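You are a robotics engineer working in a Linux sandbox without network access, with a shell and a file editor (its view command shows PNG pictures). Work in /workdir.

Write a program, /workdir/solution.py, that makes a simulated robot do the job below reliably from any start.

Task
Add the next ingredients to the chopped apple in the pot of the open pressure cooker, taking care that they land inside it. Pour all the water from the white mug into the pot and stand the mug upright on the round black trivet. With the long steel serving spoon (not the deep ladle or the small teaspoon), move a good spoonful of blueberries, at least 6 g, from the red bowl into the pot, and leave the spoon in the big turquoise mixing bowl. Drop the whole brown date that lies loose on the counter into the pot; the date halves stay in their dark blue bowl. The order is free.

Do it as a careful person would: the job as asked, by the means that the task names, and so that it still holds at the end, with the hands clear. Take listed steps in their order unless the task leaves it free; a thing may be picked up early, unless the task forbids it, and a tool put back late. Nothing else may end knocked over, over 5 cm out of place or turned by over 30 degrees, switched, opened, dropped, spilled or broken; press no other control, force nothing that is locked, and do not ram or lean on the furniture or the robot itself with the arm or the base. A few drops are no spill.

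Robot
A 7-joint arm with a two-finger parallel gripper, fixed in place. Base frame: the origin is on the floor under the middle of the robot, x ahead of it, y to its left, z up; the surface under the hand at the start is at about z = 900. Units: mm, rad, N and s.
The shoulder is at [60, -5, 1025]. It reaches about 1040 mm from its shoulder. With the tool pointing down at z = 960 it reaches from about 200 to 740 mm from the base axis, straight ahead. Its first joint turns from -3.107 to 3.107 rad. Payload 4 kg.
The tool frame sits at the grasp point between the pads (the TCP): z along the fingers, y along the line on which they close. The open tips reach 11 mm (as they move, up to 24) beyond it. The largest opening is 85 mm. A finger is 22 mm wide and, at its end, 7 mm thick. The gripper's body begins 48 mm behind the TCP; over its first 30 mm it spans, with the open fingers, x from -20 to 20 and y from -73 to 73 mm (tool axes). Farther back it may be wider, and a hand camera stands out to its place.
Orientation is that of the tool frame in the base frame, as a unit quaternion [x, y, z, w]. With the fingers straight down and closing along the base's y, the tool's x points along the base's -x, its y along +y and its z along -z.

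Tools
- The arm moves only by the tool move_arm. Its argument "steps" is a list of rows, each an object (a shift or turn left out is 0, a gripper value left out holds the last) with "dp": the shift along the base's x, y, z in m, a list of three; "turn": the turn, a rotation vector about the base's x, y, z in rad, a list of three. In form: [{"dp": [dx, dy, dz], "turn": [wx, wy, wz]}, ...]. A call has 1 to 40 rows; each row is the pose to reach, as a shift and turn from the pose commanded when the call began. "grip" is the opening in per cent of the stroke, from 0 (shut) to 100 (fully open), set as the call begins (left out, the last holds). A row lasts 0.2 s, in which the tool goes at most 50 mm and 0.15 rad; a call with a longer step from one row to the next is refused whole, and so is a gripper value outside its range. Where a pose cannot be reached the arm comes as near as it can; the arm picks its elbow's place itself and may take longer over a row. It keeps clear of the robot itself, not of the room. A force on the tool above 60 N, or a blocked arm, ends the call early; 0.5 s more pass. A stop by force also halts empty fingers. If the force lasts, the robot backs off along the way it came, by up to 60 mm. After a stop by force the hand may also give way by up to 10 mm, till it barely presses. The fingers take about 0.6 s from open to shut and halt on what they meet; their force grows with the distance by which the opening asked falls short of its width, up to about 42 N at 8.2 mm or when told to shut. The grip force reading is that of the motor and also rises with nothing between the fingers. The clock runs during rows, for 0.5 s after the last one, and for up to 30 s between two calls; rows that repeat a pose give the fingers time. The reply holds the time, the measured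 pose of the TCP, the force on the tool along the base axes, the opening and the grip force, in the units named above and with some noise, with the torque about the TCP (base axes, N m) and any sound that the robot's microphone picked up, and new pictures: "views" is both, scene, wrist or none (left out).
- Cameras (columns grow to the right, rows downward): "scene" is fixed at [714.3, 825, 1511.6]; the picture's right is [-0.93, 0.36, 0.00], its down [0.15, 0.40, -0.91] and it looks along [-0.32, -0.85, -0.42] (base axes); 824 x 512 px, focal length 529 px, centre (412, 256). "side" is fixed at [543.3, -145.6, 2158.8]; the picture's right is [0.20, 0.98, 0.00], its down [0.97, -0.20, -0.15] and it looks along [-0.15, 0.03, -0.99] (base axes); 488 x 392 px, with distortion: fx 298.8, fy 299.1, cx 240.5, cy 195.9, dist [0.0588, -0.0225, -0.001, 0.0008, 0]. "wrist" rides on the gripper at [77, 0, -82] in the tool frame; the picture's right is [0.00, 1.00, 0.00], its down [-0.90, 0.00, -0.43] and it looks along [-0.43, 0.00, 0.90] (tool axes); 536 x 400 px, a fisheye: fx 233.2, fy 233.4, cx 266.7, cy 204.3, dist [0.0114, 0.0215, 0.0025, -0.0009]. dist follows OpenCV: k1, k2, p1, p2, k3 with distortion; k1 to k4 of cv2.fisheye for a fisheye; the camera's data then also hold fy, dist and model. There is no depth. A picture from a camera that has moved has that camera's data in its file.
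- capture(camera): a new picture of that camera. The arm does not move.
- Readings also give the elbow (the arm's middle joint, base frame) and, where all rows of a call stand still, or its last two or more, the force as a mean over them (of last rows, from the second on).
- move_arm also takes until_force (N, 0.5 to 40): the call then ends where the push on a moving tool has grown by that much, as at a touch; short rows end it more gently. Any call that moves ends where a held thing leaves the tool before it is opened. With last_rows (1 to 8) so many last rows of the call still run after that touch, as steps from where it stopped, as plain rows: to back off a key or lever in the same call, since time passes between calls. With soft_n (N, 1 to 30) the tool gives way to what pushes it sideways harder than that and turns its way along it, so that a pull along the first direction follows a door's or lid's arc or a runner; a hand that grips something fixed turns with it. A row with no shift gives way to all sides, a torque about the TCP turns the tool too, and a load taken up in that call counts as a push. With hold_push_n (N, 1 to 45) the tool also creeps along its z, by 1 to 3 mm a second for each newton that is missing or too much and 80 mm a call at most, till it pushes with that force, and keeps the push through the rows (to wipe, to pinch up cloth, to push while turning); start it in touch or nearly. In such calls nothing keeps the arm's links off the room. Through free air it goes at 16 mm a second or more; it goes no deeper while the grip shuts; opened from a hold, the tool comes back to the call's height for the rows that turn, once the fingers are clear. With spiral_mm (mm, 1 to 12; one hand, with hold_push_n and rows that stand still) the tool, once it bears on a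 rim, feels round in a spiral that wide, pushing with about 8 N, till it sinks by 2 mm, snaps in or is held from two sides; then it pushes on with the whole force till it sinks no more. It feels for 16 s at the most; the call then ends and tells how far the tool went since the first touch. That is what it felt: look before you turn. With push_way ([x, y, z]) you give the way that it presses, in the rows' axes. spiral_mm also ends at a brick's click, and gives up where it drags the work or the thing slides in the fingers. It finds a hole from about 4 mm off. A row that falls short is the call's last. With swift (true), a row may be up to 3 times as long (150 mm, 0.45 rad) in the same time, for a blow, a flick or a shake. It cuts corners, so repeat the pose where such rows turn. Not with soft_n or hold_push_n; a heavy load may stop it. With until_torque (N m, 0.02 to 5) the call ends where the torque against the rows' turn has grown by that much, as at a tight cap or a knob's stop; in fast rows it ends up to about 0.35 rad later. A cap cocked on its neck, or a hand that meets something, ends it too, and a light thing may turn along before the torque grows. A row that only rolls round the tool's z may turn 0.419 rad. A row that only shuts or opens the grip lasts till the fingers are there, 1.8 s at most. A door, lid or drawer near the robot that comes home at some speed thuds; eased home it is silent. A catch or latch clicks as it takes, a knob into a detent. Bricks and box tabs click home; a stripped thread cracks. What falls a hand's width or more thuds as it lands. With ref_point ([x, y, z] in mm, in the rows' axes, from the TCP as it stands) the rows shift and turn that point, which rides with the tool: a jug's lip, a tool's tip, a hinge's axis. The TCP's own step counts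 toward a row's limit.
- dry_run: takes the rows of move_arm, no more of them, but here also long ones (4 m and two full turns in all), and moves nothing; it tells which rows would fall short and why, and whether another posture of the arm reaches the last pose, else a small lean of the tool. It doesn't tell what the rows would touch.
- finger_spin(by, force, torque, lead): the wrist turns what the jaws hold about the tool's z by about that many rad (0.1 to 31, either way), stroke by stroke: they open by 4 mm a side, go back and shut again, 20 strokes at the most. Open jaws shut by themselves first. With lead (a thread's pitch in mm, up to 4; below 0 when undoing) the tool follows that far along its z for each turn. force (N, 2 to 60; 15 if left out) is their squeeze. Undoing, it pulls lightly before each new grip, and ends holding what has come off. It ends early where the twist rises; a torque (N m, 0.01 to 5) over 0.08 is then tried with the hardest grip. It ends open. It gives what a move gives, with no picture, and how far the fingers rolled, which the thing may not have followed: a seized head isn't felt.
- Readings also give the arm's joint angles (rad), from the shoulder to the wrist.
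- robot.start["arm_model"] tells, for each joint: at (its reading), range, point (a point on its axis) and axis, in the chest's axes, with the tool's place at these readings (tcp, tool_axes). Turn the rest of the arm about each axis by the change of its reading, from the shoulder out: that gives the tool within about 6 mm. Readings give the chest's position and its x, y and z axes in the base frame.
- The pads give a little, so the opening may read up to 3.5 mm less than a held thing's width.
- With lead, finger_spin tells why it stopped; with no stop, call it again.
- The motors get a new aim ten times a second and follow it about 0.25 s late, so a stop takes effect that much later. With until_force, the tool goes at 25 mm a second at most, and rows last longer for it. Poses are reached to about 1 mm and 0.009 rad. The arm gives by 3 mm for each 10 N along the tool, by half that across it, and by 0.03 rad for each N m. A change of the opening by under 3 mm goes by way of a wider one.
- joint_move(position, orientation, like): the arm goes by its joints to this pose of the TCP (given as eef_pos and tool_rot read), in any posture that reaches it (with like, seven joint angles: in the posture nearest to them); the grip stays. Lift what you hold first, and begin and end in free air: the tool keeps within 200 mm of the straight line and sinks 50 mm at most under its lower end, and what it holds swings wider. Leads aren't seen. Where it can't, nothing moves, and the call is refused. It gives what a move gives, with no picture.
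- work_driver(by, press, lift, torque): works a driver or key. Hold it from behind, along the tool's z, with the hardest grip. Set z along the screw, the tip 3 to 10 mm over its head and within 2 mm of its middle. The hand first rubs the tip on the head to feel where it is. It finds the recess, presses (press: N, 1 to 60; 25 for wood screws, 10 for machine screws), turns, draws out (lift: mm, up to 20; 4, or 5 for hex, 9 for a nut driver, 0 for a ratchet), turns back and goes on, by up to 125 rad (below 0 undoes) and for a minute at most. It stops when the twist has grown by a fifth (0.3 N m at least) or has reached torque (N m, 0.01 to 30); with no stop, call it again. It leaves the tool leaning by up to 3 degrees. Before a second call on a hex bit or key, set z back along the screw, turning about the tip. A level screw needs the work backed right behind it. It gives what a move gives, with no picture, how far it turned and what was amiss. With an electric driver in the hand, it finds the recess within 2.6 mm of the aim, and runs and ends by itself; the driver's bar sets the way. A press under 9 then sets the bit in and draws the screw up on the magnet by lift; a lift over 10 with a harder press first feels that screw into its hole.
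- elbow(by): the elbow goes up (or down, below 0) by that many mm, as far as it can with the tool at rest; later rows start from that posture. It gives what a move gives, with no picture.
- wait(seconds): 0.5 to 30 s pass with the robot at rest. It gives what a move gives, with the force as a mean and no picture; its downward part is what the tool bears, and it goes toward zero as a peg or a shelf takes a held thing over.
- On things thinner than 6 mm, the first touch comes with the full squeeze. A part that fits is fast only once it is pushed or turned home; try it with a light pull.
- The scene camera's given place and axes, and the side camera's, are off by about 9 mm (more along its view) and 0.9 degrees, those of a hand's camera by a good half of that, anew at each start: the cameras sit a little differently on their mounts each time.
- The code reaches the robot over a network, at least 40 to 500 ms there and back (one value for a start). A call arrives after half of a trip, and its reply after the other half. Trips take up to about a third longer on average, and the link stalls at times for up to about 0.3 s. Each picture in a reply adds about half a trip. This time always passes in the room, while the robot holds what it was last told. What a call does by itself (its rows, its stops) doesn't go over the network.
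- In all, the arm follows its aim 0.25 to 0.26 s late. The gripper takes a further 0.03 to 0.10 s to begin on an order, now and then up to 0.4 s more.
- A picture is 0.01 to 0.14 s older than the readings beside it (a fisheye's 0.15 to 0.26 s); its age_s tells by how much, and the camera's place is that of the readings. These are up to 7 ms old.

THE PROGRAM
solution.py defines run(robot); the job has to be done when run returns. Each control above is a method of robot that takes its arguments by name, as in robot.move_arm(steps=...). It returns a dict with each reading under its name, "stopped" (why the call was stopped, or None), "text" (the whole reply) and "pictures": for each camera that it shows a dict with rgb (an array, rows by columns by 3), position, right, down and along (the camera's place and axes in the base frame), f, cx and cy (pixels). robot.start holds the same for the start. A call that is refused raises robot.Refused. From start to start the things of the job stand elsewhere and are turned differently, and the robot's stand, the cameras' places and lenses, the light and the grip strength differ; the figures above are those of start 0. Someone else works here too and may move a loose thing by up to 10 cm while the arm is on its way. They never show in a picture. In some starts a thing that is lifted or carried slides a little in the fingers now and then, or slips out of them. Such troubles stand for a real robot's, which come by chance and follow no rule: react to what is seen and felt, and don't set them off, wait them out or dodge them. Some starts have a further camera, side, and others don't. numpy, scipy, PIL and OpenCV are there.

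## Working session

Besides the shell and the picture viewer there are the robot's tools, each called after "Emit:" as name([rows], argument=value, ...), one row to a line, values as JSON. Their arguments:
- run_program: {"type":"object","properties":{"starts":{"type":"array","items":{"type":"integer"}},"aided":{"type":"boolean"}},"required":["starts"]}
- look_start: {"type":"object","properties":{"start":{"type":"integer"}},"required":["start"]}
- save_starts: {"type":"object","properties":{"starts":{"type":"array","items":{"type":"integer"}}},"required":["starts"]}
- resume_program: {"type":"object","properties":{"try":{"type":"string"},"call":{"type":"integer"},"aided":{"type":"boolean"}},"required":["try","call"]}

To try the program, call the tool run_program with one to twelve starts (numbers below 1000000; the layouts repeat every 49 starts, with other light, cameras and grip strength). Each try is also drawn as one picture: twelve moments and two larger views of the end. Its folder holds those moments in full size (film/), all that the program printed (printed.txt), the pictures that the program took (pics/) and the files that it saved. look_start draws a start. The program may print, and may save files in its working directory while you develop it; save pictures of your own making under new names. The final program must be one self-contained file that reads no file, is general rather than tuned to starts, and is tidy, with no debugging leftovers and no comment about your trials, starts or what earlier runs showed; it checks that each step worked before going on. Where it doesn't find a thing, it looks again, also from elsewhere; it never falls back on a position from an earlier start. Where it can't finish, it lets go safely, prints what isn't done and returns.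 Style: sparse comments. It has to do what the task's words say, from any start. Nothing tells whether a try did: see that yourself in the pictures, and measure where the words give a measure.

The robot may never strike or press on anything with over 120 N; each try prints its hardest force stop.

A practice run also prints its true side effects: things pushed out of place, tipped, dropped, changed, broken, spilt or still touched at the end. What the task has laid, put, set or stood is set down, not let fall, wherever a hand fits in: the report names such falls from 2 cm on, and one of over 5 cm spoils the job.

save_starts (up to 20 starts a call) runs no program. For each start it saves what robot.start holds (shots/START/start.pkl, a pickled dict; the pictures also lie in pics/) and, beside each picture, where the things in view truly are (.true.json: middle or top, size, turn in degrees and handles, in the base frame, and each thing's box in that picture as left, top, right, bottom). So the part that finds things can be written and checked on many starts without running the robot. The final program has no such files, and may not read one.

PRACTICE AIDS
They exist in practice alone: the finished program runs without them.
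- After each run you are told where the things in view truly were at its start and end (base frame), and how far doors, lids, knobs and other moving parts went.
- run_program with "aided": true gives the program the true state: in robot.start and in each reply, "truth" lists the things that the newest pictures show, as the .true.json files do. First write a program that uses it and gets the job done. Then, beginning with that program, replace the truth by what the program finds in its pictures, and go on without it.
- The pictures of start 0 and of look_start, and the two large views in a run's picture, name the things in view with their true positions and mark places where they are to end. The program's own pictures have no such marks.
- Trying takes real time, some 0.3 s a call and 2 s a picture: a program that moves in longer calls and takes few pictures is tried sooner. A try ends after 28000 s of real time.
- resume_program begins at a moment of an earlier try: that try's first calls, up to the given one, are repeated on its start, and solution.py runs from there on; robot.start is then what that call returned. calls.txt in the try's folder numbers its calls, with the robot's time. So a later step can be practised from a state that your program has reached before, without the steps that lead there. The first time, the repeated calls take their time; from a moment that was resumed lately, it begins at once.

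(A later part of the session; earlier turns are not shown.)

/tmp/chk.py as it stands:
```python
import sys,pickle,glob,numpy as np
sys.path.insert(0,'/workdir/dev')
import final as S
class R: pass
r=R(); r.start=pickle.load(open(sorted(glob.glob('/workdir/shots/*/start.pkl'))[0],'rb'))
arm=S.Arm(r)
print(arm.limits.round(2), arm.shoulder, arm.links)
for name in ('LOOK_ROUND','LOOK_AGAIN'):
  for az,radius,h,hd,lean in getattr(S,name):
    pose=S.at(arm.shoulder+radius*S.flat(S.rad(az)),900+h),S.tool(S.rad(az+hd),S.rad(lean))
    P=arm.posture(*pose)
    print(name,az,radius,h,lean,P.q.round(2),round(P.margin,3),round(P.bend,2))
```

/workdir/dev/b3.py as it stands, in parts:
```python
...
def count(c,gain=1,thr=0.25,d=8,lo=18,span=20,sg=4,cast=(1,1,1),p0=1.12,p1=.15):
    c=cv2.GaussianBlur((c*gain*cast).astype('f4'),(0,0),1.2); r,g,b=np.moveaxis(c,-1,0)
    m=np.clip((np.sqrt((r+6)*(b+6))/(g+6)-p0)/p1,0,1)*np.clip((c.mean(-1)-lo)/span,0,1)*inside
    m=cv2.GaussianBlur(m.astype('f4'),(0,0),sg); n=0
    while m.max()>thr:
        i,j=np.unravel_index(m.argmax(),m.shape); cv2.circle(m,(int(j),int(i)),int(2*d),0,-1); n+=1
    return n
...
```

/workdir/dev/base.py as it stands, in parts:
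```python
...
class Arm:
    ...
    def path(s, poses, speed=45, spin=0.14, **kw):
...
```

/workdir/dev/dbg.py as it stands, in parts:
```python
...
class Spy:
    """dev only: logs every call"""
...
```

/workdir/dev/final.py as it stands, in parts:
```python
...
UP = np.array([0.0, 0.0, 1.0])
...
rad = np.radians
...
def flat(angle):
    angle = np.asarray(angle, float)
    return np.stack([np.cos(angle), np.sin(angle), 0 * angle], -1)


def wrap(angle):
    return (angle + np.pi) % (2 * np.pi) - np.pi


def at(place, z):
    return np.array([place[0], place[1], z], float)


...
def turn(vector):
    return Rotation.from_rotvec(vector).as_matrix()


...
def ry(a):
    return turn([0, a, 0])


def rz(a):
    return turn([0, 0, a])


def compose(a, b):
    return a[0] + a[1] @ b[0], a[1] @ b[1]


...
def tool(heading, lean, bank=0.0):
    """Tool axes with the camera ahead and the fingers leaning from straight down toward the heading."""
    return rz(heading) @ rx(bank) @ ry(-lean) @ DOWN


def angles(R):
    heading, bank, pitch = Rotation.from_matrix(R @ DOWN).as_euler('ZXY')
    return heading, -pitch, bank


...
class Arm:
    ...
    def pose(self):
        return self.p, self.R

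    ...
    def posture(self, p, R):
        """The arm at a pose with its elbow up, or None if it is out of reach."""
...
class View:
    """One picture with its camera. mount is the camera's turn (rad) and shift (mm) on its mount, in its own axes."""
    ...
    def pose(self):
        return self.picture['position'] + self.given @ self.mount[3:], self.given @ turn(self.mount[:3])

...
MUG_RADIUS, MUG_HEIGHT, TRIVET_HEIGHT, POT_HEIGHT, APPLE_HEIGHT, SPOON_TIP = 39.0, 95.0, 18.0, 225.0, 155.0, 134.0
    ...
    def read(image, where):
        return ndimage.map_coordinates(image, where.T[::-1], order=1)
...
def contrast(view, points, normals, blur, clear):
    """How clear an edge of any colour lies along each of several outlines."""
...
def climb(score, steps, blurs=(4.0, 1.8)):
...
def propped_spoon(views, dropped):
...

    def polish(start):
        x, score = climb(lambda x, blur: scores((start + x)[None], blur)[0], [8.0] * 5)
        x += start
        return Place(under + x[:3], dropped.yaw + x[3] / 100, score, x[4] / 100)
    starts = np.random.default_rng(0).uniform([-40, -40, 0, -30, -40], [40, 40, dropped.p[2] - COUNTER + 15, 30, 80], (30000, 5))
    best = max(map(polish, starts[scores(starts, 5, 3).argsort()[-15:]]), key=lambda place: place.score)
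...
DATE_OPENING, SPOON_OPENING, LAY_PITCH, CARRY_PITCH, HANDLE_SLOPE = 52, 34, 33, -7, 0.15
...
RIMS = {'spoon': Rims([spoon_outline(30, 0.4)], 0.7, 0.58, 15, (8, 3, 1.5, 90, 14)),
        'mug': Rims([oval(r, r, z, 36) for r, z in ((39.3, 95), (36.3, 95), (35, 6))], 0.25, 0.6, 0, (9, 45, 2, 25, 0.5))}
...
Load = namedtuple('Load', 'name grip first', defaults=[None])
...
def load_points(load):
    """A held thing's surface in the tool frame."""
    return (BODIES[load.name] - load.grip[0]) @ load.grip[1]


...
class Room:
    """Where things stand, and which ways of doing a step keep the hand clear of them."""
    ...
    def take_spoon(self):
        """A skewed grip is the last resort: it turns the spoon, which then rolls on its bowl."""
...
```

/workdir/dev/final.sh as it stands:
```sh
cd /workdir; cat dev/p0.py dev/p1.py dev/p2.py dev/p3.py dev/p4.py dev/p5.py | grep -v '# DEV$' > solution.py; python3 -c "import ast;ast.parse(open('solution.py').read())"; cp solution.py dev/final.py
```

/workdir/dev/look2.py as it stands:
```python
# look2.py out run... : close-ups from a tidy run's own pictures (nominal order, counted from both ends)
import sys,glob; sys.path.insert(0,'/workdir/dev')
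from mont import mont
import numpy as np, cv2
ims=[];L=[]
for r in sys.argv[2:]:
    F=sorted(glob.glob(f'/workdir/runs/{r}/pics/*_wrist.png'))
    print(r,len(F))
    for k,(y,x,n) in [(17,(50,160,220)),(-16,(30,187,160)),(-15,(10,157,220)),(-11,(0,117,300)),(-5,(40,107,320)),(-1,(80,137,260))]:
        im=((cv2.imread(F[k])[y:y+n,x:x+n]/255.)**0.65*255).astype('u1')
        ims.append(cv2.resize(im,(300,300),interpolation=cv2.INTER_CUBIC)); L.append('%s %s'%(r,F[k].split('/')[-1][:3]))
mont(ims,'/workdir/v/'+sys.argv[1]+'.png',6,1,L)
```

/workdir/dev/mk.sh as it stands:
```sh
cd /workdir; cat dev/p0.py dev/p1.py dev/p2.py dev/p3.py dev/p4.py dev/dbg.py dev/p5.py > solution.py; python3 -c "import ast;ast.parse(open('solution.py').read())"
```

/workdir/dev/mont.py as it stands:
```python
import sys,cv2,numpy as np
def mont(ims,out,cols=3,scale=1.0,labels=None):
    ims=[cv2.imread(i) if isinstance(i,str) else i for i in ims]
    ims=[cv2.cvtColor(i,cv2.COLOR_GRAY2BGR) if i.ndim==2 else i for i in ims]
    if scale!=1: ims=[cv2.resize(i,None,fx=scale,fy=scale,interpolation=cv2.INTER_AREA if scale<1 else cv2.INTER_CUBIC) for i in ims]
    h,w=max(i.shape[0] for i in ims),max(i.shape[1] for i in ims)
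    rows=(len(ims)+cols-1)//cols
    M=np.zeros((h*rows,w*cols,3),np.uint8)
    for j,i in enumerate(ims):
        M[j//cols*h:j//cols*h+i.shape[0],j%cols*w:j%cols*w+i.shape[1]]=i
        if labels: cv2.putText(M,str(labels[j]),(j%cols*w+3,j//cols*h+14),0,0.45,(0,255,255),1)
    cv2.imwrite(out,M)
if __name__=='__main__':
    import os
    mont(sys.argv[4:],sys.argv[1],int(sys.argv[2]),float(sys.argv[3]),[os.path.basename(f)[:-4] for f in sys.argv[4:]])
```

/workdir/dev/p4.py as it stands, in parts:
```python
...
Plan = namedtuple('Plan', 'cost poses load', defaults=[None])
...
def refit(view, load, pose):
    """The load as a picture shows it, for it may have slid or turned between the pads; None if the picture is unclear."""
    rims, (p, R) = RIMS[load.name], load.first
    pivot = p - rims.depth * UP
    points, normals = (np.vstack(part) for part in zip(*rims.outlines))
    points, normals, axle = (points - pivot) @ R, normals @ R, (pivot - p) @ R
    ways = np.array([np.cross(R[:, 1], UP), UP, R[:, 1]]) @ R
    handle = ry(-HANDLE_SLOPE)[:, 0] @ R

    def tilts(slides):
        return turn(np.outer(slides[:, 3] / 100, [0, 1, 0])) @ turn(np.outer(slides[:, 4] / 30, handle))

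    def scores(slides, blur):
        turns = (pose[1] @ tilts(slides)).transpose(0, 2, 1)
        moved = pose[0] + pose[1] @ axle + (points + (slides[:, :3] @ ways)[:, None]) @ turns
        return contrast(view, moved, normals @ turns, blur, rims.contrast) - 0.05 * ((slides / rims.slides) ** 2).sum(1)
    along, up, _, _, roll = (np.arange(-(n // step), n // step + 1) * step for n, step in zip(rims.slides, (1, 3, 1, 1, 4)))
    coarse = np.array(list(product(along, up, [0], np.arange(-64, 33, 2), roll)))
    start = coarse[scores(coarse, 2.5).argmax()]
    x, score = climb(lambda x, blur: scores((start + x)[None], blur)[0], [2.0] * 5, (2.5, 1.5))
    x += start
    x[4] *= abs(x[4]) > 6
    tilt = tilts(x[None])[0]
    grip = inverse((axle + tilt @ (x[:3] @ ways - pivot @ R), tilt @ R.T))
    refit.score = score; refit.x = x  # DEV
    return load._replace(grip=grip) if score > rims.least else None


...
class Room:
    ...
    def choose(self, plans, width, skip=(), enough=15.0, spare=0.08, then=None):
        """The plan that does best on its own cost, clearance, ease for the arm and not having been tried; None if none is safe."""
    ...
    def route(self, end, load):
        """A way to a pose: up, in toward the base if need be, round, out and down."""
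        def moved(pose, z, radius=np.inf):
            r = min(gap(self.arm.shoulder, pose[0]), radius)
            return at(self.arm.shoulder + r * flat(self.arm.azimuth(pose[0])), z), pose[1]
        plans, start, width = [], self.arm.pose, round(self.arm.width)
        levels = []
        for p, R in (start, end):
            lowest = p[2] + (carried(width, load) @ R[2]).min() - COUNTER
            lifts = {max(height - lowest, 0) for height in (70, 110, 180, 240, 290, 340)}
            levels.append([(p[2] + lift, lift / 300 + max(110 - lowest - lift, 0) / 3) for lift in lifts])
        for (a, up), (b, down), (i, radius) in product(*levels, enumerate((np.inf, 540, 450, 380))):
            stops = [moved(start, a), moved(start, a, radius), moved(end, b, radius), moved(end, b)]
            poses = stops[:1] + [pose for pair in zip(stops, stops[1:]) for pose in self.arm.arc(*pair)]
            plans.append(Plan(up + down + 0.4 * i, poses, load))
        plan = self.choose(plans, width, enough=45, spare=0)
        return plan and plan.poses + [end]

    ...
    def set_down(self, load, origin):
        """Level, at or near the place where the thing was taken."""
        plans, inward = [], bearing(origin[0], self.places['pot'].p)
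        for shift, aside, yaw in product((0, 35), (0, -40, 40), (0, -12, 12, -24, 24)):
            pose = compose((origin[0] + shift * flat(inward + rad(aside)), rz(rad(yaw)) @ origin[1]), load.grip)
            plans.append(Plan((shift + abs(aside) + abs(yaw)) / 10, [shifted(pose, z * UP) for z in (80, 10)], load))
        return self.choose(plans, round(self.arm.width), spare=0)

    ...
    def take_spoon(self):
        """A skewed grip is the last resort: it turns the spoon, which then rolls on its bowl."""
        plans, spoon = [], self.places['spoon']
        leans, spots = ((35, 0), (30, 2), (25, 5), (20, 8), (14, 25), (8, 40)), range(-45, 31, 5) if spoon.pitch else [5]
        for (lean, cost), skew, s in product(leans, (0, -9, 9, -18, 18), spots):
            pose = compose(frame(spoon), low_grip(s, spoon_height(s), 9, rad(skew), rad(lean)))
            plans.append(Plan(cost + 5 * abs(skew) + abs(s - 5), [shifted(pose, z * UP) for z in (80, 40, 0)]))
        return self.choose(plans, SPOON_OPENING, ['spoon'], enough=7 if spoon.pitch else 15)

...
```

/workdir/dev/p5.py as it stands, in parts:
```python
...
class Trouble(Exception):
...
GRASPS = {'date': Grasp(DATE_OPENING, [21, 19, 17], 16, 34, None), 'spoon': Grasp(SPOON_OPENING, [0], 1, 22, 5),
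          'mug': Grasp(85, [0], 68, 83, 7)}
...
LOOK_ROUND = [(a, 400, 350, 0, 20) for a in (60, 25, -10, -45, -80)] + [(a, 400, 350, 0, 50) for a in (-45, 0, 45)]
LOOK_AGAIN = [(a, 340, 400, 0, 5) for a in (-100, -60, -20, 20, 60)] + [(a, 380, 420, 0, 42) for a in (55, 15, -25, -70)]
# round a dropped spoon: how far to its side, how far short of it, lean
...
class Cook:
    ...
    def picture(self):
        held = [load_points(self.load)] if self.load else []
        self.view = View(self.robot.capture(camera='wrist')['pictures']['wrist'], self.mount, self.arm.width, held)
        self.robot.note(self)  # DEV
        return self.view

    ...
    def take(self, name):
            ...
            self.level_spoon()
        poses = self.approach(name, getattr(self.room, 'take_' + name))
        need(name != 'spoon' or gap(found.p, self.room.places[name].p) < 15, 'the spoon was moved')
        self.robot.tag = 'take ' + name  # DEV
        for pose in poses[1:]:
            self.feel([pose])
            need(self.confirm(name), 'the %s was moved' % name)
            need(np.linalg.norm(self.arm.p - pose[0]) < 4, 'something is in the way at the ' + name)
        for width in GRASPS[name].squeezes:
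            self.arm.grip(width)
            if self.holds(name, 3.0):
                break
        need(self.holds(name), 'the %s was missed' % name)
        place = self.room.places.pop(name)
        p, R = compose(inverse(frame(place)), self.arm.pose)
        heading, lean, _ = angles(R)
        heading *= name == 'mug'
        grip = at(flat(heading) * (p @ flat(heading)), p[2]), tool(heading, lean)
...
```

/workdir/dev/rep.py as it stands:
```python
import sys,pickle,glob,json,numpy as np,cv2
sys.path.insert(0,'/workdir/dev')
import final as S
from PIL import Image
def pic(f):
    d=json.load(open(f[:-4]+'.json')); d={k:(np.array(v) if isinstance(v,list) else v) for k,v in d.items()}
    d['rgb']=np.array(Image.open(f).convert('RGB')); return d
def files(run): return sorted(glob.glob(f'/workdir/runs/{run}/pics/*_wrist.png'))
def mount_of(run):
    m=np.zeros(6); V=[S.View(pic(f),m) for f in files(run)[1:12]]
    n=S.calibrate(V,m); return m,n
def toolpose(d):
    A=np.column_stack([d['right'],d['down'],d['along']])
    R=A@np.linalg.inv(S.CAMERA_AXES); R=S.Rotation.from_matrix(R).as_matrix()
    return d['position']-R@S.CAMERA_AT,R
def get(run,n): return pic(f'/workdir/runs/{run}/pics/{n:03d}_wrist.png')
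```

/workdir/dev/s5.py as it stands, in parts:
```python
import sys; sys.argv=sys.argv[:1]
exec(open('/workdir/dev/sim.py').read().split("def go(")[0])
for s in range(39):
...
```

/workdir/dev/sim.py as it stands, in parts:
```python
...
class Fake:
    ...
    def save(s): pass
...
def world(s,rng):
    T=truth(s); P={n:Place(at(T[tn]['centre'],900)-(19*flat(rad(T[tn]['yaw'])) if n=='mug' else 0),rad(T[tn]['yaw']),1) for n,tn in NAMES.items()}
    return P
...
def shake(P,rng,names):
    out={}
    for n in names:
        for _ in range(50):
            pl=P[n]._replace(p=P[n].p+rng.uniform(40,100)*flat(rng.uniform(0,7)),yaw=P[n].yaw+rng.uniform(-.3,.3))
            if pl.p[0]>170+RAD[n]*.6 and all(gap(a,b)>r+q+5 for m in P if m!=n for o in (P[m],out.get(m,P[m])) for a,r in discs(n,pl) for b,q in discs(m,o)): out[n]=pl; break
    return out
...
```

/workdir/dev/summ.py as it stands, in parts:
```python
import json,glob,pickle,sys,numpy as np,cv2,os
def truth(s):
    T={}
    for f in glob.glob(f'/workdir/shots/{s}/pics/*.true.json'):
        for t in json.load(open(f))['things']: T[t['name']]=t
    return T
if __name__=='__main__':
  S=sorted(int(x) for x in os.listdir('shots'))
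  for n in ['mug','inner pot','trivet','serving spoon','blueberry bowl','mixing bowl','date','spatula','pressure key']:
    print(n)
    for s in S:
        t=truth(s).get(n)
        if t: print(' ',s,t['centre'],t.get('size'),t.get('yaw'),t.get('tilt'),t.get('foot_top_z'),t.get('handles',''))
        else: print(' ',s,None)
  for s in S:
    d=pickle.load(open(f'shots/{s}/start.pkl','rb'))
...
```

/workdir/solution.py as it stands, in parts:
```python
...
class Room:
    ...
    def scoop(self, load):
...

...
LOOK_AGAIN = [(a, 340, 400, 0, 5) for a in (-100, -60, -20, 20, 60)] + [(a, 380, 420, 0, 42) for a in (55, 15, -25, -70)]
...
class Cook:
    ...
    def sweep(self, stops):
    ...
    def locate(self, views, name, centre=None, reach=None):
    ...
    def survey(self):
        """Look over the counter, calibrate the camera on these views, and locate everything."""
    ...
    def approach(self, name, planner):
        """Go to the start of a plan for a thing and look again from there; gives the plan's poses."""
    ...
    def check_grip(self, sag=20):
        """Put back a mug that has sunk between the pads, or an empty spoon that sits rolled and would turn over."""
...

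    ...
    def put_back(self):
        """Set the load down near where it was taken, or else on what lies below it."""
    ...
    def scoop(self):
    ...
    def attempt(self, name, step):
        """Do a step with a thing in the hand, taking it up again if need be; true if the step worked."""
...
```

```bash
cd /workdir && cat dev/sim.py; nproc
```

```text
# offline kinematic run of the whole job with true places: python3 dev/sim.py first last [shake] [v]
import sys
exec(open('/workdir/dev/kin.py').read().split("if __name__")[0])
exec(compile(open('/workdir/dev/p5.py').read(),'p5','exec'))
from summ import truth
NAMES={'mug':'mug','spoon':'serving spoon','date':'date','trivet':'trivet','mixing bowl':'mixing bowl','red bowl':'blueberry bowl','pot':'inner pot'}
class Fake:
    class Refused(Exception): pass
    def __init__(s,start):
        s.start=start; s.K=Kin(start); s.q=np.array(start['joint angles']); s.w=85.; s.f=0; s.tag=''; s.H=[]; s.ev=[]; s.t=0; s.obj=None; s.calls=0; s.wob=0; s.trace=[]
    def reply(s,text='',what=''):
        p,R,P,A=s.K.fk(s.q); s.calls+=1
        if what: s.trace.append('%s %-12s p%s %s q%s'%(what,s.tag,p.round(0),np.degrees(angles(R)).round(0),s.q.round(1)))
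        return {'eef_pos':p,'tool_rot':Rotation.from_matrix(R).as_quat(),'width':s.w,'finger_force':s.f,'elbow':P[3],'joint angles':s.q,'stopped':None,'text':text,'mean force':[0,0,0]}
    def rec(s,q): s.H.append((s.tag,q,s.cook.load,round(s.w),dict(s.cook.room.places),s.cook.filled))
    def run(s,steps):
        p,R=s.K.fk(s.q)[:2]; q=s.q; out=[]
        for row in steps:
            P,Q=p+1000*np.array(row['dp']),turn(row.get('turn',[0,0,0]))@R
            a,B=s.K.fk(q)[:2]; n=int(apart((a,B),(P,Q))/25)+1
            for k in range(1,n+1): q,e=s.K.ik(q,a+(P-a)*k/n,turn(turn_of(Q@B.T)*k/n)@B,n=10)
            out.append(q)
            if e>0.004: return out,False
        return out,True
    def move_arm(s,steps,grip=None,**k):
        if grip is not None:
            s.w,s.f=grip*.85,0
            if s.obj and s.w<s.obj: s.w,s.f=s.obj,20
        qs,ok=s.run(steps); s.t+=0.2*len(qs)+1
        for q in qs[::2]+qs[-1:]: s.rec(q)
        s.q=qs[-1]
        if not ok: s.ev.append('SHORT '+s.tag)
        return s.reply('' if ok else 'out of reach','move')
    def dry_run(s,steps):
        ok=s.run(steps)[1]
        if not ok: s.ev.append('dry '+s.tag)
        return {'text':'' if ok else 'fall short'}
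    def joint_move(s,position,orientation,like=None):
        if like is None: s.ev.append('NOLIKE '+s.tag); raise s.Refused('no like')
        q,e=s.K.ik(np.array(like),np.array(position),Rotation.from_quat(orientation).as_matrix(),n=20)
        qs=np.linspace(s.q,q,9); P=np.array([s.K.fk(x)[0] for x in qs])
        if e>0.004 or q[1]<-0.28 and q[0]<0.1 or np.linalg.norm(P-np.linspace(P[0],P[-1],9),axis=1).max()>200 or P[:,2].min()<min(P[0,2],P[-1,2])-50:
            s.ev.append('r'); raise s.Refused('no way')
        for x in qs[2::2]: s.rec(x)
        if np.linalg.norm(P[0]-P[-1])<1: s.wob=max(s.wob,max(apart(s.K.fk(x)[:2],s.K.fk(q)[:2]) for x in qs))
        s.t+=1.5+abs(q-s.q).max()*1.5; s.q=q
        return s.reply('','jump')
    def elbow(s,by):
        p,R=s.K.fk(s.q)[:2]; s.ev.append('e')
        for _ in range(60):
            a,Q,P,A=s.K.fk(s.q); J=np.vstack([np.cross(A,a-P).T/1000,A.T]); n=np.linalg.svd(J)[2][-1]
            c=[s.K.ik(np.clip(s.q+0.06*k*n,*s.K.lim.T),p,R) for k in(-1,1)]; c=[(s.K.fk(q)[2][3][2],i,q) for i,(q,e) in enumerate(c) if e<0.002]
            if not c or max(c)[0]<P[3][2]+0.3: break
            s.q=max(c)[2]; s.rec(s.q)
        s.t+=2
        return s.reply('','elbow')
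    def wait(s,seconds): s.t+=seconds; return s.reply()
    def say(s,*a):
        if a[0]=='TROUBLE': s.ev.append('TROUBLE %s (%s)'%(a[1],s.tag))
    def seen(s,*a): pass
    def save(s): pass
class SimCook(Cook):
    def picture(s): s.view=None
    def locate(s,views,name,centre=None,reach=None):
        s.room.places[name]=s.true[name]; return s.true[name]
    def survey(s):
        s.robot.tag='survey'; s.sweep(LOOK_ROUND); s.room.places['pot']=s.true['pot']
        a=np.degrees(s.arm.azimuth(s.true['pot'].p)); s.sweep([(a - 45, 450, 250, 75, 15), (a - 25, 360, 250, 0, 0), (a - 30, 420, 250, -75, 15)])
        s.room.places.update(s.true); s.homes=dict(s.true)
    def confirm(s,name,leeway=8):
        if name in s.shake and s.robot.tag.startswith('near'):
            s.true[name]=s.shake.pop(name); return None
        return s.true[name]
    def note_slide(s): return 0
    def brown_in_pot(s): return 0.1*(s.load is None)
    def berries_on_spoon(s): return 20*(s.robot.tag=='count')
    def take(s,name):
        s.robot.obj={'date':23,'spoon':10,'mug':78.8}[name]; s.robot.obj,o=None,s.robot.obj; s.arm.grip(GRASPS[name].opening); s.robot.obj=o
        Cook.take(s,name)
    def level_spoon(s):
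        o=s.robot.obj; s.robot.obj=None; s.robot.ev+=['NOPRESS']*(not s.room.press_spoon()); Cook.level_spoon(s); s.robot.obj=o; s.robot.tag='near spoon'
    def feel(s,poses,force=2.5):
        if s.robot.tag=='stand': Cook.feel(s,[shifted(poses[0],15*UP)]); s.true['mug']=s.true['trivet']; return True
        return Cook.feel(s,poses)
def world(s,rng):
    T=truth(s); P={n:Place(at(T[tn]['centre'],900)-(19*flat(rad(T[tn]['yaw'])) if n=='mug' else 0),rad(T[tn]['yaw']),1) for n,tn in NAMES.items()}
    return P
RAD={'mug':60,'spoon':50,'date':25,'trivet':90,'mixing bowl':105,'red bowl':88,'pot':150}
def discs(n,pl): return [(pl.p+s*flat(pl.yaw),r) for s,r in ({'spoon':[(-125,12),(-80,12),(-40,12),(0,12),(40,12),(95,40)],'mug':[(0,42),(55,25)]}.get(n) or [(0,RAD[n])])]
def shake(P,rng,names):
    out={}
    for n in names:
        for _ in range(50):
            pl=P[n]._replace(p=P[n].p+rng.uniform(40,100)*flat(rng.uniform(0,7)),yaw=P[n].yaw+rng.uniform(-.3,.3))
            if pl.p[0]>170+RAD[n]*.6 and all(gap(a,b)>r+q+5 for m in P if m!=n for o in (P[m],out.get(m,P[m])) for a,r in discs(n,pl) for b,q in discs(m,o)): out[n]=pl; break
    return out
def go(s,seed,verbose):
    global search,share
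    rng=np.random.default_rng(seed*100+s); rb=Fake(pickle.load(open(f'/workdir/shots/{s}/start.pkl','rb')))
    def make(robot):
        c=SimCook(robot); c.true=world(s,rng); c.shake=shake(c.true,rng,['date','spoon','mug','trivet','red bowl','mixing bowl']) if seed else {}
        W=iter([2,0]*9); c.arm.weigh=lambda:next(W); rb.cook=c; return c
    search=lambda *a:None; share=lambda *a:0.7
    out=[]; G=dict(globals()); G.update(Cook=make,Spy=lambda r:r,print=lambda *a:out.append(' '.join(map(str,a))))
    import types; types.FunctionType(run.__code__,G)(rb)
    c=rb.cook; Q=np.array([h[1] for h in rb.H]); room=Room(c.arm); link=(99,''); hand=(99,''); el=(9999,''); tilt=0
    for tag,q,ld,w,places,filled in rb.H:
        p,R,P,A=rb.K.fk(q); room.places=places; el=min(el,(P[3][2],tag))
        if not places: continue
        if filled and ld and tag=='near pot': tilt=max(tilt,np.degrees(np.arccos(min(1,(R@ld.grip[1].T)[2,2])))*(ld.name=='mug'))
        pts=np.vstack([np.linspace(P[2],P[3],6),np.linspace(P[3],P[5],8)]); tb=room.tubes(())[1:]
        link=min(link,(min(room.clearance(pts,tb,150),pts[:,2].min()-900)-46,tag))
        if tag[:4] in('near','find','surv','leve'):
            n='spoon' if tag=='level' else tag[5:]; pts=p+carried(w,ld)@R.T; tb=room.tubes([n] if n in GRASPS else []); cl=room.clearance(pts,tb,60); hand=min(hand,(cl,tag))
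            if verbose and cl<12: k=np.argmin([room.clearance(pts,tb[i:i+1],60) for i in range(len(tb))]); print(tag,'cl %.0f'%cl,tb[k],p.round(0),np.degrees(angles(R)).round(0),'hand only %.0f'%room.clearance(p+carried(w,None)@R.T,tb,60))
    from collections import Counter
    print('%2d %s t%3.0f n%3d elbow %4.0f %-11s link %3.0f %-11s hand %2.0f %-16s q2 %4.1f q3 %3.1f q5 %3.1f q6 %4.1f q7 %3.1f'%(s,out[-1][:8],rb.t,rb.calls,el[0],el[1],*link,*hand,Q[:,1].min(),abs(Q[:,2]).max(),abs(Q[:,4]).max(),Q[:,5].min(),abs(Q[:,6]).max()),'q1 %.1f w%.0f tilt %.0f q4 %.2f'%(abs(Q[:,0]).max(),rb.wob,tilt,Q[:,3].min()),' '.join('%s*%d'%x for x in Counter(rb.ev).items()),flush=True)
    if verbose: print('\n'.join(rb.trace))
if __name__=='__main__':
    for s in range(int(sys.argv[1]),int(sys.argv[2])+1): go(s,int(sys.argv[3]) if len(sys.argv)>3 else 0,len(sys.argv)>4)
2
```

```bash
cd /workdir; cp solution.py dev/old/final_v1.py; for i in 0 1 2 3 4 5; do cp dev/p$i.py dev/old/p${i}_v1.py; done
cat > /tmp/reg.py <<'E'
import sys,time; sys.path.insert(0,'/workdir/dev')
from rep import *
from itertools import product
from final import *
def variants(view, load, pose):
    rims, (p, R) = RIMS[load.name], load.first
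    pivot = p - rims.depth * UP
    points, normals = (np.vstack(part) for part in zip(*rims.outlines))
    points, normals, axle = (points - pivot) @ R, normals @ R, (pivot - p) @ R
    ways = np.array([np.cross(R[:, 1], UP), UP, R[:, 1]]) @ R
    handle = ry(-HANDLE_SLOPE)[:, 0] @ R
    def tilts(slides):
        return turn(np.outer(slides[:, 3] / 100, [0, 1, 0])) @ turn(np.outer(slides[:, 4] / 30, handle))
    def scores(slides, blur):
        turns = (pose[1] @ tilts(slides)).transpose(0, 2, 1)
        moved = pose[0] + pose[1] @ axle + (points + (slides[:, :3] @ ways)[:, None]) @ turns
        return contrast(view, moved, normals @ turns, blur, rims.contrast) - 0.05 * ((slides / rims.slides) ** 2).sum(1)
    along, up, _, _, roll = (np.arange(-(n // step), n // step + 1) * step for n, step in zip(rims.slides, (1, 3, 1, 1, 4)))
    coarse = np.array(list(product(along, up, [0], np.arange(-64, 33, 2), roll)))
    sc=scores(coarse, 2.5)
    out=[]
    for start in (coarse[sc.argmax()], coarse[(sc-(coarse[:,4]!=0)).argmax()], np.zeros(5)):
        x, score = climb(lambda x, blur: scores((start + x)[None], blur)[0], [2.0] * 5, (2.5, 1.5))
        out.append((x+start,score))
    return out
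def show(tag,o):
    best=max(o,key=lambda a:a[1])
    diff=np.abs(best[0]-o[0][0]).max()>3 and best[1]>o[0][1]+0.003
    if diff or abs(o[0][0][4])>5: print(tag,'DIFF' if diff else 'roll',' | '.join('%s %.3f'%(x.round(1),s) for x,s in o),flush=True)
if sys.argv[1]=='48':
    run='042_start48'; m,n=mount_of(run)
    grip=at([-0.7,0],29.4),tool(0,rad(30)); load=Load('spoon',grip,grip)
    e=get(run,104); print(variants(View(e,m,9,[load_points(load)]),load,toolpose(e)))
else:
  n=0
  for f in sorted(glob.glob('/workdir/runs/0[234]*/data.pkl'))[int(sys.argv[1])::2]:
    first=None
    for s in pickle.load(open(f,'rb'))['shots']:
        if s.get('load')!='spoon' or 'mount' not in s: first=None; continue
        first=first or s['grip']
        if s['width']<5 or 'fit' not in s: continue
        load=Load('spoon',s['grip'],first); pose=np.array(s['eef']),Rotation.from_quat(s['quat']).as_matrix()
        show('%s %d %s'%(f.split('/')[-2],s['call'],s['tag']),variants(View(s,s['mount'],s['width'],[load_points(load)]),load,pose)); n+=1
  print('n',n)
E
export OMP_NUM_THREADS=1 OPENBLAS_NUM_THREADS=1; python3 /tmp/reg.py 48; (timeout 500 python3 /tmp/reg.py 0 > /tmp/r0.txt 2>&1 & timeout 500 python3 /tmp/reg.py 1 > /tmp/r1.txt 2>&1; wait); cat /tmp/r0.txt /tmp/r1.txt | sed -E 's/ +/ /g' | sort
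```

```text
[(array([-0.28715718,  0.40463561,  0.23765636,  0.62311068, -1.21661502]), np.float64(0.604144028502412)), (array([-0.28715718,  0.40463561,  0.23765636,  0.62311068, -1.21661502]), np.float64(0.604144028502412)), (array([-0.3267112 ,  0.37242936,  0.23395432,  0.62070455, -1.15908866]), np.float64(0.6049922335839045))]
020_start27 134 take spoon roll [ 0.3 -0.3 0.6 -2. 6. ] 0.612 | [ -1.1 -0.1 -0. -11.1 0.5] 0.519 | [ 0.3 0.3 0.5 -2.6 5.9] 0.610
020_start27 140 near red bowl roll [ 1. 0.3 -0. -2.4 6.6] 0.808 | [ -0.1 -0.1 0.2 -12.5 -0.3] 0.603 | [ 0.8 0.3 -0.1 -2.6 6.2] 0.810
020_start27 204 near mixing bowl roll [-0.4 0.2 0.3 7.1 5.9] 0.816 | [-1.5 -0.3 -0.1 -1.7 0.8] 0.579 | [-1.2 -0.5 -0.1 -1.1 0.9] 0.577
020_start27 206 lay roll [-0.2 0.2 0.5 6.6 5.7] 0.769 | [-0.3 -0.3 0.5 -0.2 1.9] 0.590 | [-0.3 -0.3 0.5 -0.2 1.9] 0.590
020_start27 208 lay roll [-0.6 0.2 0.2 7.3 5.9] 0.707 | [-1.5 0.1 0. -3.3 0.4] 0.538 | [-1.3 -0.5 0. -0.3 1.4] 0.562
021_start27 93 take spoon roll [ 0.7 -1.8 1.3 1. -12.2] 0.550 | [ 1.7 0. 0.5 -27.9 1.9] 0.280 | [ 1.9 -0.1 0.2 0.9 -0.8] 0.173
022_start27 93 take spoon roll [ 0.1 -0.3 0.5 -1.5 -8.1] 0.681 | [ -6.2 -0. 0.5 -28.3 1.5] 0.384 | [ 0.1 -0.4 0.4 -1.3 -8.2] 0.681
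023_start15 73 take spoon roll [-0.3 -0.2 0.2 -7.6 -6.7] 0.558 | [-0.4 -0.2 0.3 0.1 -1.4] 0.558 | [-0.4 -0. 0.3 0. -1.3] 0.558
023_start15 96 take spoon roll [-0.2 0.3 0.2 -1.5 6.9] 0.619 | [ -2.5 -0.2 -0.4 -11.6 1.7] 0.456 | [-0.5 -0.3 -0.3 -1.4 6.2] 0.613
023_start18 107 take spoon roll [ 0.8 0. -0.1 -0.2 6.5] 0.624 | [ -1.4 -0.2 -1.1 -10.8 0.2] 0.518 | [ 0.6 -0.1 -0.2 -0.2 6.3] 0.626
023_start18 79 take spoon roll [-0.4 -0. -0. -0.4 6.3] 0.586 | [ -2. 0.3 -0.9 -10.3 0.7] 0.496 | [-0.4 0.1 -0. -0.5 6.4] 0.586
023_start20 80 near red bowl DIFF [-0.1 0.8 -0. -3. 0.4] 0.766 | [-0.1 0.8 -0. -3. 0.4] 0.766 | [-0.2 -0.1 -0.1 0.3 -0.2] 0.773
023_start3 74 take spoon DIFF [-0.5 -0.1 -0.5 -7.8 -3.7] 0.503 | [-0.2 0. -0.1 0.3 0.7] 0.515 | [-0.2 0. -0.1 0.3 0.7] 0.515
023_start3 90 near pot DIFF [ -3. -0.7 0.5 -16.3 -2.9] 0.683 | [ -1.7 0.5 0.5 -11.9 0.5] 0.698 | [-0.4 -0.2 0.1 -1.5 -1. ] 0.517
023_start8 73 take spoon roll [-0.4 -0.1 -0. -7.5 -8.2] 0.532 | [-0.8 0.2 0.1 0.4 -0.7] 0.527 | [-0.8 0.1 0.1 0.5 -0.7] 0.528
024_start21 90 count DIFF [-1.3 0.6 0.6 0.1 -2.5] 0.718 | [-1.3 -0.5 0.7 3.8 -0.9] 0.783 | [ 0.7 -0.2 0.9 2.1 -2.4] 0.678
024_start24 74 take spoon DIFF [-0.2 -0.3 0.2 -4.1 -7.8] 0.493 | [-2.8 0. 0.4 -8.7 0.6] 0.433 | [-0.5 -0.5 0.8 0.2 -2.7] 0.496
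024_start24 80 near red bowl DIFF [ 4.7 0.3 0.5 3. -4.2] 0.701 | [ 1.2 -0.6 1. 0.2 -4.2] 0.717 | [ 2.3 -0. 0.8 0.9 -3.8] 0.701
024_start27 108 count roll [-1.7 -0. -0.2 2.7 6.5] 0.817 | [ 1.7 -0.1 0. -24.7 -0. ] 0.667 | [-1.9 -0.6 -0.1 3.8 6. ] 0.822
024_start27 111 near pot roll [-2.3 0.4 0.2 2.9 6.6] 0.791 | [-6.1 0.1 0.7 -9.1 1.4] 0.593 | [-1.4 -0.1 0.4 -3.1 3.2] 0.575
024_start27 115 tip roll [-1.2 0.5 0.7 3.5 8.1] 0.702 | [-2.8 -0. 0.5 29.9 1.3] 0.565 | [-1.1 -0. 0.1 -0.2 0.9] 0.439
024_start27 120 near mixing bowl roll [-1.3 0.1 0.2 4.2 7.8] 0.735 | [ -3.2 0.1 -0.5 -13.5 -0.1] 0.469 | [-1.2 0.4 0.1 4. 7.8] 0.735
024_start27 122 lay roll [-1.3 -0.4 -0.3 4. 7.5] 0.717 | [ -2.9 0. -0.8 -11.1 0.6] 0.454 | [-1.4 -0.2 -0.3 3.9 7.6] 0.717
024_start27 124 lay roll [-1.3 -0.3 -0.2 3.9 8.1] 0.693 | [ -4.7 -0.3 -0.7 -23. 2.7] 0.421 | [ 0.9 -0. 0.7 -3.5 1.7] 0.398
024_start27 96 take spoon roll [-0.9 0.7 0.9 -1.9 5.6] 0.565 | [ -2.6 0.2 -0.3 -13.2 -2.1] 0.496 | [-1.2 0. 0.2 -2.1 4.2] 0.547
024_start28 86 count DIFF [ 0.3 -0.2 -0.1 -6.2 4.1] 0.739 | [-0.3 -0.1 -0.1 -2. 1.4] 0.761 | [-0.8 0. 0. -2.4 1.5] 0.770
027_start21 32 take spoon DIFF [ 0.2 1.1 -0.1 2.4 -4.4] 0.611 | [-0.2 -0.5 0.8 -1.1 -0.2] 0.630 | [-0.2 0.4 1.1 0.3 0.8] 0.642
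027_start21 71 near red bowl DIFF [ 1.3 -0.3 0.1 -1.9 0.9] 0.599 | [ 1.3 -0.3 0.1 -1.9 0.9] 0.599 | [ 0.1 -0.2 0.5 1.3 -1.6] 0.695
028_start26 114 near pot roll [ 2.1 -0.2 0.1 -51.6 8.9] 0.523 | [ 5.8 -0.8 0.1 -48.5 3.3] 0.486 | [ 2. -0.1 -0. -0.5 -0.3] 0.107
028_start26 118 tip roll [ 4.7 -0.5 -0. -49.2 9.4] 0.455 | [ 5.9 -0.3 0.1 -47.4 3.2] 0.423 | [ 2.1 -0. 0.1 2.3 -2. ] 0.108
028_start26 132 near mixing bowl roll [ 2.3 -0.1 -0.1 -51.4 -12. ] 0.392 | [ -0.7 0.1 -0.2 -11.3 -0.7] 0.342 | [-0.5 0.1 -0.7 -0.4 1.8] 0.217
029_start29 74 take spoon roll [-0.4 0.2 0.1 -9.8 -7.1] 0.504 | [-0.2 0. 0.4 0.1 -0.9] 0.507 | [-0.2 0. 0.4 0.1 -0.9] 0.507
029_start33 72 take spoon roll [-0.3 -0.5 0.3 -8.5 -7.4] 0.482 | [-0. -0.1 0.6 -0.6 -0.4] 0.469 | [ 0. -0.2 0.7 -0.3 -0.2] 0.470
029_start33 88 near pot DIFF [ -2.8 0.3 0.3 -10.8 -0.8] 0.722 | [ -2.8 0.3 0.3 -10.8 -0.8] 0.722 | [ 0.7 -0. 0.6 -8. -0.6] 0.741
030_start49 73 take spoon roll [-0.6 -0.5 0.4 -7.4 -7.7] 0.533 | [-0.7 0.1 0.8 -0.3 -0.7] 0.507 | [-0.8 -0.2 0.8 -0.1 -0.7] 0.508
030_start56 73 take spoon DIFF [ 0. 0.3 0.5 -9.2 5.3] 0.476 | [ 0.3 -0. 0.4 -0.8 -0.9] 0.495 | [ 0.3 -0.2 0.4 -0.7 -0.8] 0.495
030_start78 105 take spoon DIFF [-0.7 0.7 -0.3 -7.8 -8.3] 0.479 | [-0.6 0.6 -0.2 -0. -2.2] 0.521 | [-0.7 0.3 -0.2 0.2 -2.2] 0.522
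033_start80 41 take spoon roll [ 0.3 0.1 0. -1.8 -7.2] 0.582 | [ -2.6 0.2 0.5 -16.8 0.1] 0.385 | [ 0.3 0.2 0.1 -1.7 -7.1] 0.581
033_start80 60 take spoon roll [ 0.2 -0.1 0.1 -2.1 6.2] 0.628 | [ -3.5 0. -0.2 -20.2 0.1] 0.364 | [ 0.2 -0.1 0. -2. 6.2] 0.629
034_start80 60 take spoon roll [ 0.8 0.1 0.1 -0.8 -5.9] 0.618 | [-3.8 -0.1 -0. -9.5 -1.4] 0.426 | [ 0.7 0.1 0.1 -0.8 -6. ] 0.618
035_start49 23 take spoon roll [-0.5 -0. 0.2 -5.3 -5.7] 0.522 | [-0.6 0. 0.5 -0. -1.1] 0.518 | [-0.6 0.2 0.6 -0.1 -0.9] 0.517
035_start49 233 take spoon roll [-0.2 -0.1 0.2 -7.7 -6.2] 0.522 | [-0.4 -0.1 0.6 -0.2 -0.3] 0.497 | [-0.4 -0. 0.7 -0.2 -0.2] 0.497
035_start49 81 take spoon roll [-0. -0.6 0.4 -8.1 -7.4] 0.516 | [-0.1 0.2 0.8 -0.5 0.1] 0.504 | [-0.1 -0. 0.7 -0.4 0. ] 0.504
036_start49 15 take spoon roll [-0.6 -0.7 0.3 -8.2 -7.8] 0.490 | [-0.5 -0.4 0.9 -0.4 -0.2] 0.491 | [-0.4 -0.2 0.9 -0.5 -0.2] 0.491
039_start49 15 take spoon roll [ 0. -0.8 0.4 -8.2 -7.7] 0.488 | [-0. -0.2 1. -0.7 -0.3] 0.479 | [-0.1 -0.2 1. -0.4 -0.2] 0.479
039_start49 78 near red bowl roll [ -2.4 0. -0.4 -10.5 -9.7] 0.689 | [ 2.5 -0.3 0.3 -22.5 1.3] 0.589 | [ 0.3 -0.2 0.2 -1.1 1.2] 0.497
040_start52 81 take spoon roll [-0.9 -0.2 0.2 -7.5 -6.6] 0.504 | [-0.6 0.6 0.8 -2.3 1. ] 0.505 | [-0.7 0.4 0.9 -2.1 1.3] 0.505
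040_start68 98 near pot DIFF [-0.5 0.3 0.5 -0.5 -3.2] 0.708 | [-4.2 0.1 0.5 1. -0.5] 0.691 | [-0.6 -0.6 0.5 3.3 -1.5] 0.762
040_start72 80 take spoon DIFF [-0.6 -0. 0.1 -4.5 -3.8] 0.527 | [-0.9 0.5 0.1 -1.6 -0.8] 0.541 | [-0.8 0.3 0.1 -1.5 -0.8] 0.541
n 176
n 210
```

```bash
cd /workdir && cat dev/summ.py | head -30; cat > dev/extra.py <<'E'
# true places of layouts 39..48 (mug centre is the box's centre)
EXTRA={39:dict(mug=(357,-468,-25),pot=(782,-150),spoon=(270,-250,-90),red=(480,190),date=(211,-288,85)),
40:dict(mug=(358,-572,21),pot=(832,-200),spoon=(320,-300,-90),red=(530,140),date=(469,-302,-49)),
41:dict(mug=(486,-435,137),pot=(832,-150),spoon=(360,-318,86),red=(574,302),date=(256,-219,-110)),
42:dict(mug=(423,-634,-72),pot=(832,-200),spoon=(357,-416,126),red=(530,140),date=(293,-237,-131)),
43:dict(mug=(449,-325,-13),pot=(832,-150),spoon=(299,-294,98),red=(554,293),date=(306,-21,178)),
44:dict(mug=(441,-412,110),pot=(782,-200),spoon=(312,-359,-78),red=(480,140),date=(211,-142,127)),
45:dict(mug=(406,-435,-81),pot=(782,-150),spoon=(284,-322,-83),red=(480,190),date=(460,-234,175)),
46:dict(mug=(454,-256,-77),pot=(832,-100),spoon=(326,-309,76),red=(530,240),date=(309,28,48)),
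47:dict(mug=(295,-475,13),pot=(782,-150),spoon=(270,-250,-90),red=(480,190),date=(364,-328,86)),
48:dict(mug=(407,-599,172),pot=(832,-200),spoon=(283,-272,-92),red=(573,245),date=(308,-106,164))}
def extra(s):
    e=EXTRA[s]; x,y=e['pot']
    d={'mug':e['mug'],'inner pot':(x,y,-57),'trivet':(x-392,y+120,-90),'mixing bowl':(x-502,y+290,-90),'serving spoon':e['spoon'],'blueberry bowl':(*e['red'],-90),'date':e['date']}
    return {k:{'centre':[v[0],v[1],900],'yaw':v[2]} for k,v in d.items()}
E
python3 - <<'E'
s=open('/workdir/dev/sim.py').read()
s=s.replace("from summ import truth\n","import summ\nfrom extra import extra\ndef truth(s): return summ.truth(s) if s<39 else extra(s)\n")
s=s.replace("shots/{s}/start.pkl","shots/{s%39}/start.pkl")
open('/workdir/dev/sim.py','w').write(s)
E
cat > /tmp/skew.py <<'E'
import sys; sys.argv=['x']
src=open('/workdir/dev/sim.py').read().split("if __name__=='__main__'")[0]
sys.path.insert(0,'/workdir/dev'); exec(src)
rb=Fake(pickle.load(open('/workdir/shots/0/start.pkl','rb')))
arm=Arm(rb); rng=np.random.default_rng(1); n=k=0
for s in range(49):
    room=Room(arm); P=world(s,rng); P.pop('date'); room.places=dict(P)
    def sk():
        pl=room.take_spoon()
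        return None if not pl else round(np.degrees(wrap(angles(pl.poses[-1][1])[0]-room.places['spoon'].yaw)))
    a=sk(); o=[]
    for _ in range(6):
        room.places.update(shake(P,rng,['spoon'])); o.append(sk())
    n+=6; k+=sum(x!=0 for x in o)
    if a!=0 or any(x!=0 for x in o): print(s,a,o,P['spoon'].p,round(np.degrees(P['spoon'].yaw)))
print(k,n)
E
python3 /tmp/skew.py
```

```text
import json,glob,pickle,sys,numpy as np,cv2,os
def truth(s):
    T={}
    for f in glob.glob(f'/workdir/shots/{s}/pics/*.true.json'):
        for t in json.load(open(f))['things']: T[t['name']]=t
    return T
if __name__=='__main__':
  S=sorted(int(x) for x in os.listdir('shots'))
  for n in ['mug','inner pot','trivet','serving spoon','blueberry bowl','mixing bowl','date','spatula','pressure key']:
    print(n)
    for s in S:
        t=truth(s).get(n)
        if t: print(' ',s,t['centre'],t.get('size'),t.get('yaw'),t.get('tilt'),t.get('foot_top_z'),t.get('handles',''))
        else: print(' ',s,None)
  for s in S:
    d=pickle.load(open(f'shots/{s}/start.pkl','rb'))
    print(s,d['eef_pos'],d['tool_rot'],d['chest position'] if 'chest position' in d else '',{c:(p['position'].tolist(),p['f'],p['rgb'].shape) for c,p in d['pictures'].items()}, set(truth(s))-set(truth(0)))
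5 0 [0, 0, 0, -9, 0, 0] [ 337. -279.  900.] 99
10 0 [None, None, 0, 0, 0, 0] [ 405. -393.  900.] -168
12 0 [0, None, 0, 0, 0, 0] [ 244. -255.  900.] 75
13 0 [0, 0, 0, 0, None, 0] [ 267. -394.  900.] -86
18 0 [0, 0, 0, -9, -9, 0] [ 243. -263.  900.] 110
23 0 [0, 0, None, 0, 0, -9] [ 226. -190.  900.] -81
25 0 [0, 0, 0, -18, 0, 0] [ 252. -288.  900.] 94
27 -9 [0, -9, 0, 0, 0, -18] [ 300. -364.  900.] 113
31 0 [0, 0, 0, 9, 0, 0] [ 323. -190.  900.] 177
36 0 [0, 18, 0, -9, 0, 0] [ 303. -392.  900.] 100
37 0 [-18, 0, 0, 0, 0, 0] [ 241. -432.  900.] 99
42 18 [-9, -9, 9, -9, -9, 0] [ 357. -416.  900.] 126
43 0 [None, 0, -9, 0, 0, 0] [ 299. -294.  900.] 98
44 0 [0, 0, 0, 0, 0, 9] [ 312. -359.  900.] -78
46 0 [0, 0, -9, 0, 0, 0] [ 326. -309.  900.] 76
25 294
```

```bash
cd /workdir && python3 - <<'E'
def sub(f,a,b):
    s=open(f).read(); assert s.count(a)==1,(f,a,s.count(a)); open(f,'w').write(s.replace(a,b))
sub('dev/p4.py',"""    along, up, _, _, roll = (np.arange""","""
    def polish(start):
        x, score = climb(lambda x, blur: scores((start + x)[None], blur)[0], [2.0] * 5, (2.5, 1.5))
        return start + x, score
    along, up, _, _, roll = (np.arange""")
sub('dev/p4.py',"""    start = coarse[scores(coarse, 2.5).argmax()]
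    x, score = climb(lambda x, blur: scores((start + x)[None], blur)[0], [2.0] * 5, (2.5, 1.5))
    x += start
""","""    rough = scores(coarse, 2.5)
    starts = coarse[rough.argmax()], coarse[(rough - (coarse[:, 4] != 0)).argmax()], np.zeros(5)
    # Highlights in the spoon's bowl resemble a rolled rim, so a roll has to fit clearly better.
    x, score = max(map(polish, starts), key=lambda fit: fit[1] - 0.05 * (abs(fit[0][4]) > 4))
""")
sub('dev/p4.py',"""        plan = self.choose(plans, width, enough=45, spare=0)
""","""        here = self.arm.posture(*start)
        plan = self.choose(plans, width, enough=45, spare=min(here.margin - 0.01, 0) if here else 0)
""")
sub('dev/p4.py','''        """Level, at or near the place where the thing was taken."""''','''        """Level, at or near the place where the thing was taken, and no nearer to the counter's edge."""''')
sub('dev/p4.py',"""            pose = compose((origin[0] + shift * flat(inward + rad(aside)), rz(rad(yaw)) @ origin[1]), load.grip)
            plans.append(Plan((shift + abs(aside) + abs(yaw)) / 10,""","""            shift += SPOON_TIP * abs(np.sin(rad(yaw))) * (load.name == 'spoon')
            pose = compose((origin[0] + shift * flat(inward + rad(aside)), rz(rad(yaw)) @ origin[1]), load.grip)
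            plans.append(Plan((shift + abs(aside) + abs(yaw)) / 5,""")
sub('dev/p4.py','''        """A skewed grip is the last resort: it turns the spoon, which then rolls on its bowl."""''','''        """A skewed grip is the last resort; it serves to turn the spoon to where the wrist can follow."""''')
sub('dev/p5.py',"LOOK_AGAIN = [(a, 340, 400, 0, 5)","LOOK_AGAIN = [(a, 350, 390, 0, 12)")
sub('dev/p5.py',"""        for width in GRASPS[name].squeezes:
""","""        if name == 'spoon' and not found.pitch and abs(wrap(angles(self.arm.R)[0] - self.room.places[name].yaw)) > 0.1:
            for width in (22, 18, 14.5, 11):
                self.arm.grip(width)
            self.picture()  # DEV
            raise Trouble('the spoon had to be turned first')
        for width in GRASPS[name].squeezes:
""")
E
sh dev/final.sh; python3 /tmp/chk.py | grep AGAIN; cat dev/spoononly.py; cat dev/mkrock.py; sed -n 50,80p runs/042_start42/calls.txt | tr '\n' ';'
```

```text
LOOK_AGAIN -100 350 390 12 [-1.75  0.02  0.    1.07 -0.    1.85  0.  ] 0.194 1.85
LOOK_AGAIN -60 350 390 12 [-1.05  0.02  0.    1.07  0.    1.85  0.  ] 0.194 1.85
LOOK_AGAIN -20 350 390 12 [-0.35  0.02  0.    1.07  0.    1.85  0.  ] 0.194 1.85
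LOOK_AGAIN 20 350 390 12 [ 0.35  0.02  0.    1.07 -0.    1.85  0.  ] 0.194 1.85
LOOK_AGAIN 60 350 390 12 [ 1.05  0.02  0.    1.07 -0.    1.85  0.  ] 0.194 1.85
LOOK_AGAIN 55 380 420 42 [ 0.96 -0.28  0.    1.46 -0.    1.23  0.  ] 0.367 1.23
LOOK_AGAIN 15 380 420 42 [ 0.26 -0.28  0.    1.46  0.    1.23  0.  ] 0.367 1.23
LOOK_AGAIN -25 380 420 42 [-0.44 -0.28  0.    1.46 -0.    1.23  0.  ] 0.367 1.23
LOOK_AGAIN -70 380 420 42 [-1.22 -0.28  0.    1.46 -0.    1.23  0.  ] 0.367 1.23


def run(robot):
    robot = Spy(robot)
    cook = Cook(robot)
    try:
        cook.arm.move([shifted(cook.arm.pose, 100 * UP)])
        cook.survey()
        print(cook.attempt('spoon', cook.spoon_berries), cook.attempt('spoon', cook.lay_spoon))
    finally: robot.save()
import sys; sys.path.insert(0,'/workdir/dev')
from off import *
run_,call,body=sys.argv[1],int(sys.argv[2]),open(sys.argv[3]).read()
d=load(run_); s=[s for s in d['shots'] if s['call']==call][0]
L=lambda a: np.round(np.asarray(a,float),6).tolist()
src=''.join(open(f'/workdir/dev/{f}.py').read() for f in ['p0','p1','p2','p3','p4','dbg','p5'])
src+=f'''

def run(robot):
    robot = Spy(robot)
    cook = Cook(robot)
    cook.mount[:] = {L(s['mount'])}
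    cook.room.places = {{n: Place(np.array(p), y, 1) for n, (p, y) in { {n:(L(v[0]),float(v[1])) for n,v in s['places'].items()} }.items()}}
'''
if 'grip' in s:
    sp=[v['places'][s['load']] for v in d['shots'] if s['load'] in v.get('places',{}) and v['call']<call][-1]
    src+=f'''    grip = (np.array({L(s['grip'][0])}), np.array({L(s['grip'][1])}))
    cook.load = Load({s['load']!r}, grip, grip); cook.origin = (np.array({L(sp[0])}), rz({float(sp[1])}))
'''
src+='    try:\n'+''.join('        '+l+'\n' for l in body.split('\n'))+'    finally: robot.save()\n'
open('/workdir/solution.py','w').write(src)
50 110.2 s joint_move;51 114.0 s joint_move;52 115.5 s move_arm;53 115.6 s capture;54 118.4 s move_arm;55 119.4 s move_arm;56 122.4 s move_arm;57 122.5 s capture;58 123.6 s move_arm;59 126.0 s joint_move;60 127.5 s move_arm;61 127.5 s capture;62 129.6 s move_arm;63 131.7 s joint_move;64 132.8 s joint_move;65 134.6 s move_arm;66 137.6 s move_arm;67 139.7 s move_arm;68 140.9 s move_arm;69 143.6 s move_arm;70 147.8 s joint_move;71 151.7 s joint_move;72 154.3 s joint_move;73 155.9 s move_arm;74 156.0 s capture;75 158.6 s move_arm;76 158.7 s capture;77 161.0 s move_arm;78 161.2 s capture;79 162.5 s move_arm;80 164.6 s move_arm;
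```

```bash
cd /workdir && sh dev/mk.sh && cat >> solution.py <<'E'


def run(robot):
    robot = Spy(robot)
    cook = Cook(robot)
    try:
        cook.survey()
        robot.tag = 'again'
        views = cook.sweep(LOOK_AGAIN)
        print(len(views), [(n, cook.locate(views, n) is not None) for n in ('date', 'spoon', 'mug')])
        cook.room.places.pop('date')
        def look():
            cook.approach('red bowl', lambda: cook.room.scoop(cook.load))
            cook.check_grip()
        print(cook.attempt('spoon', look))
        cook.put_back()
        cook.picture()
    finally: robot.save()
E
sed -i "/cook.room.places.pop('date')/d" solution.py
```

```text
(no output)
```

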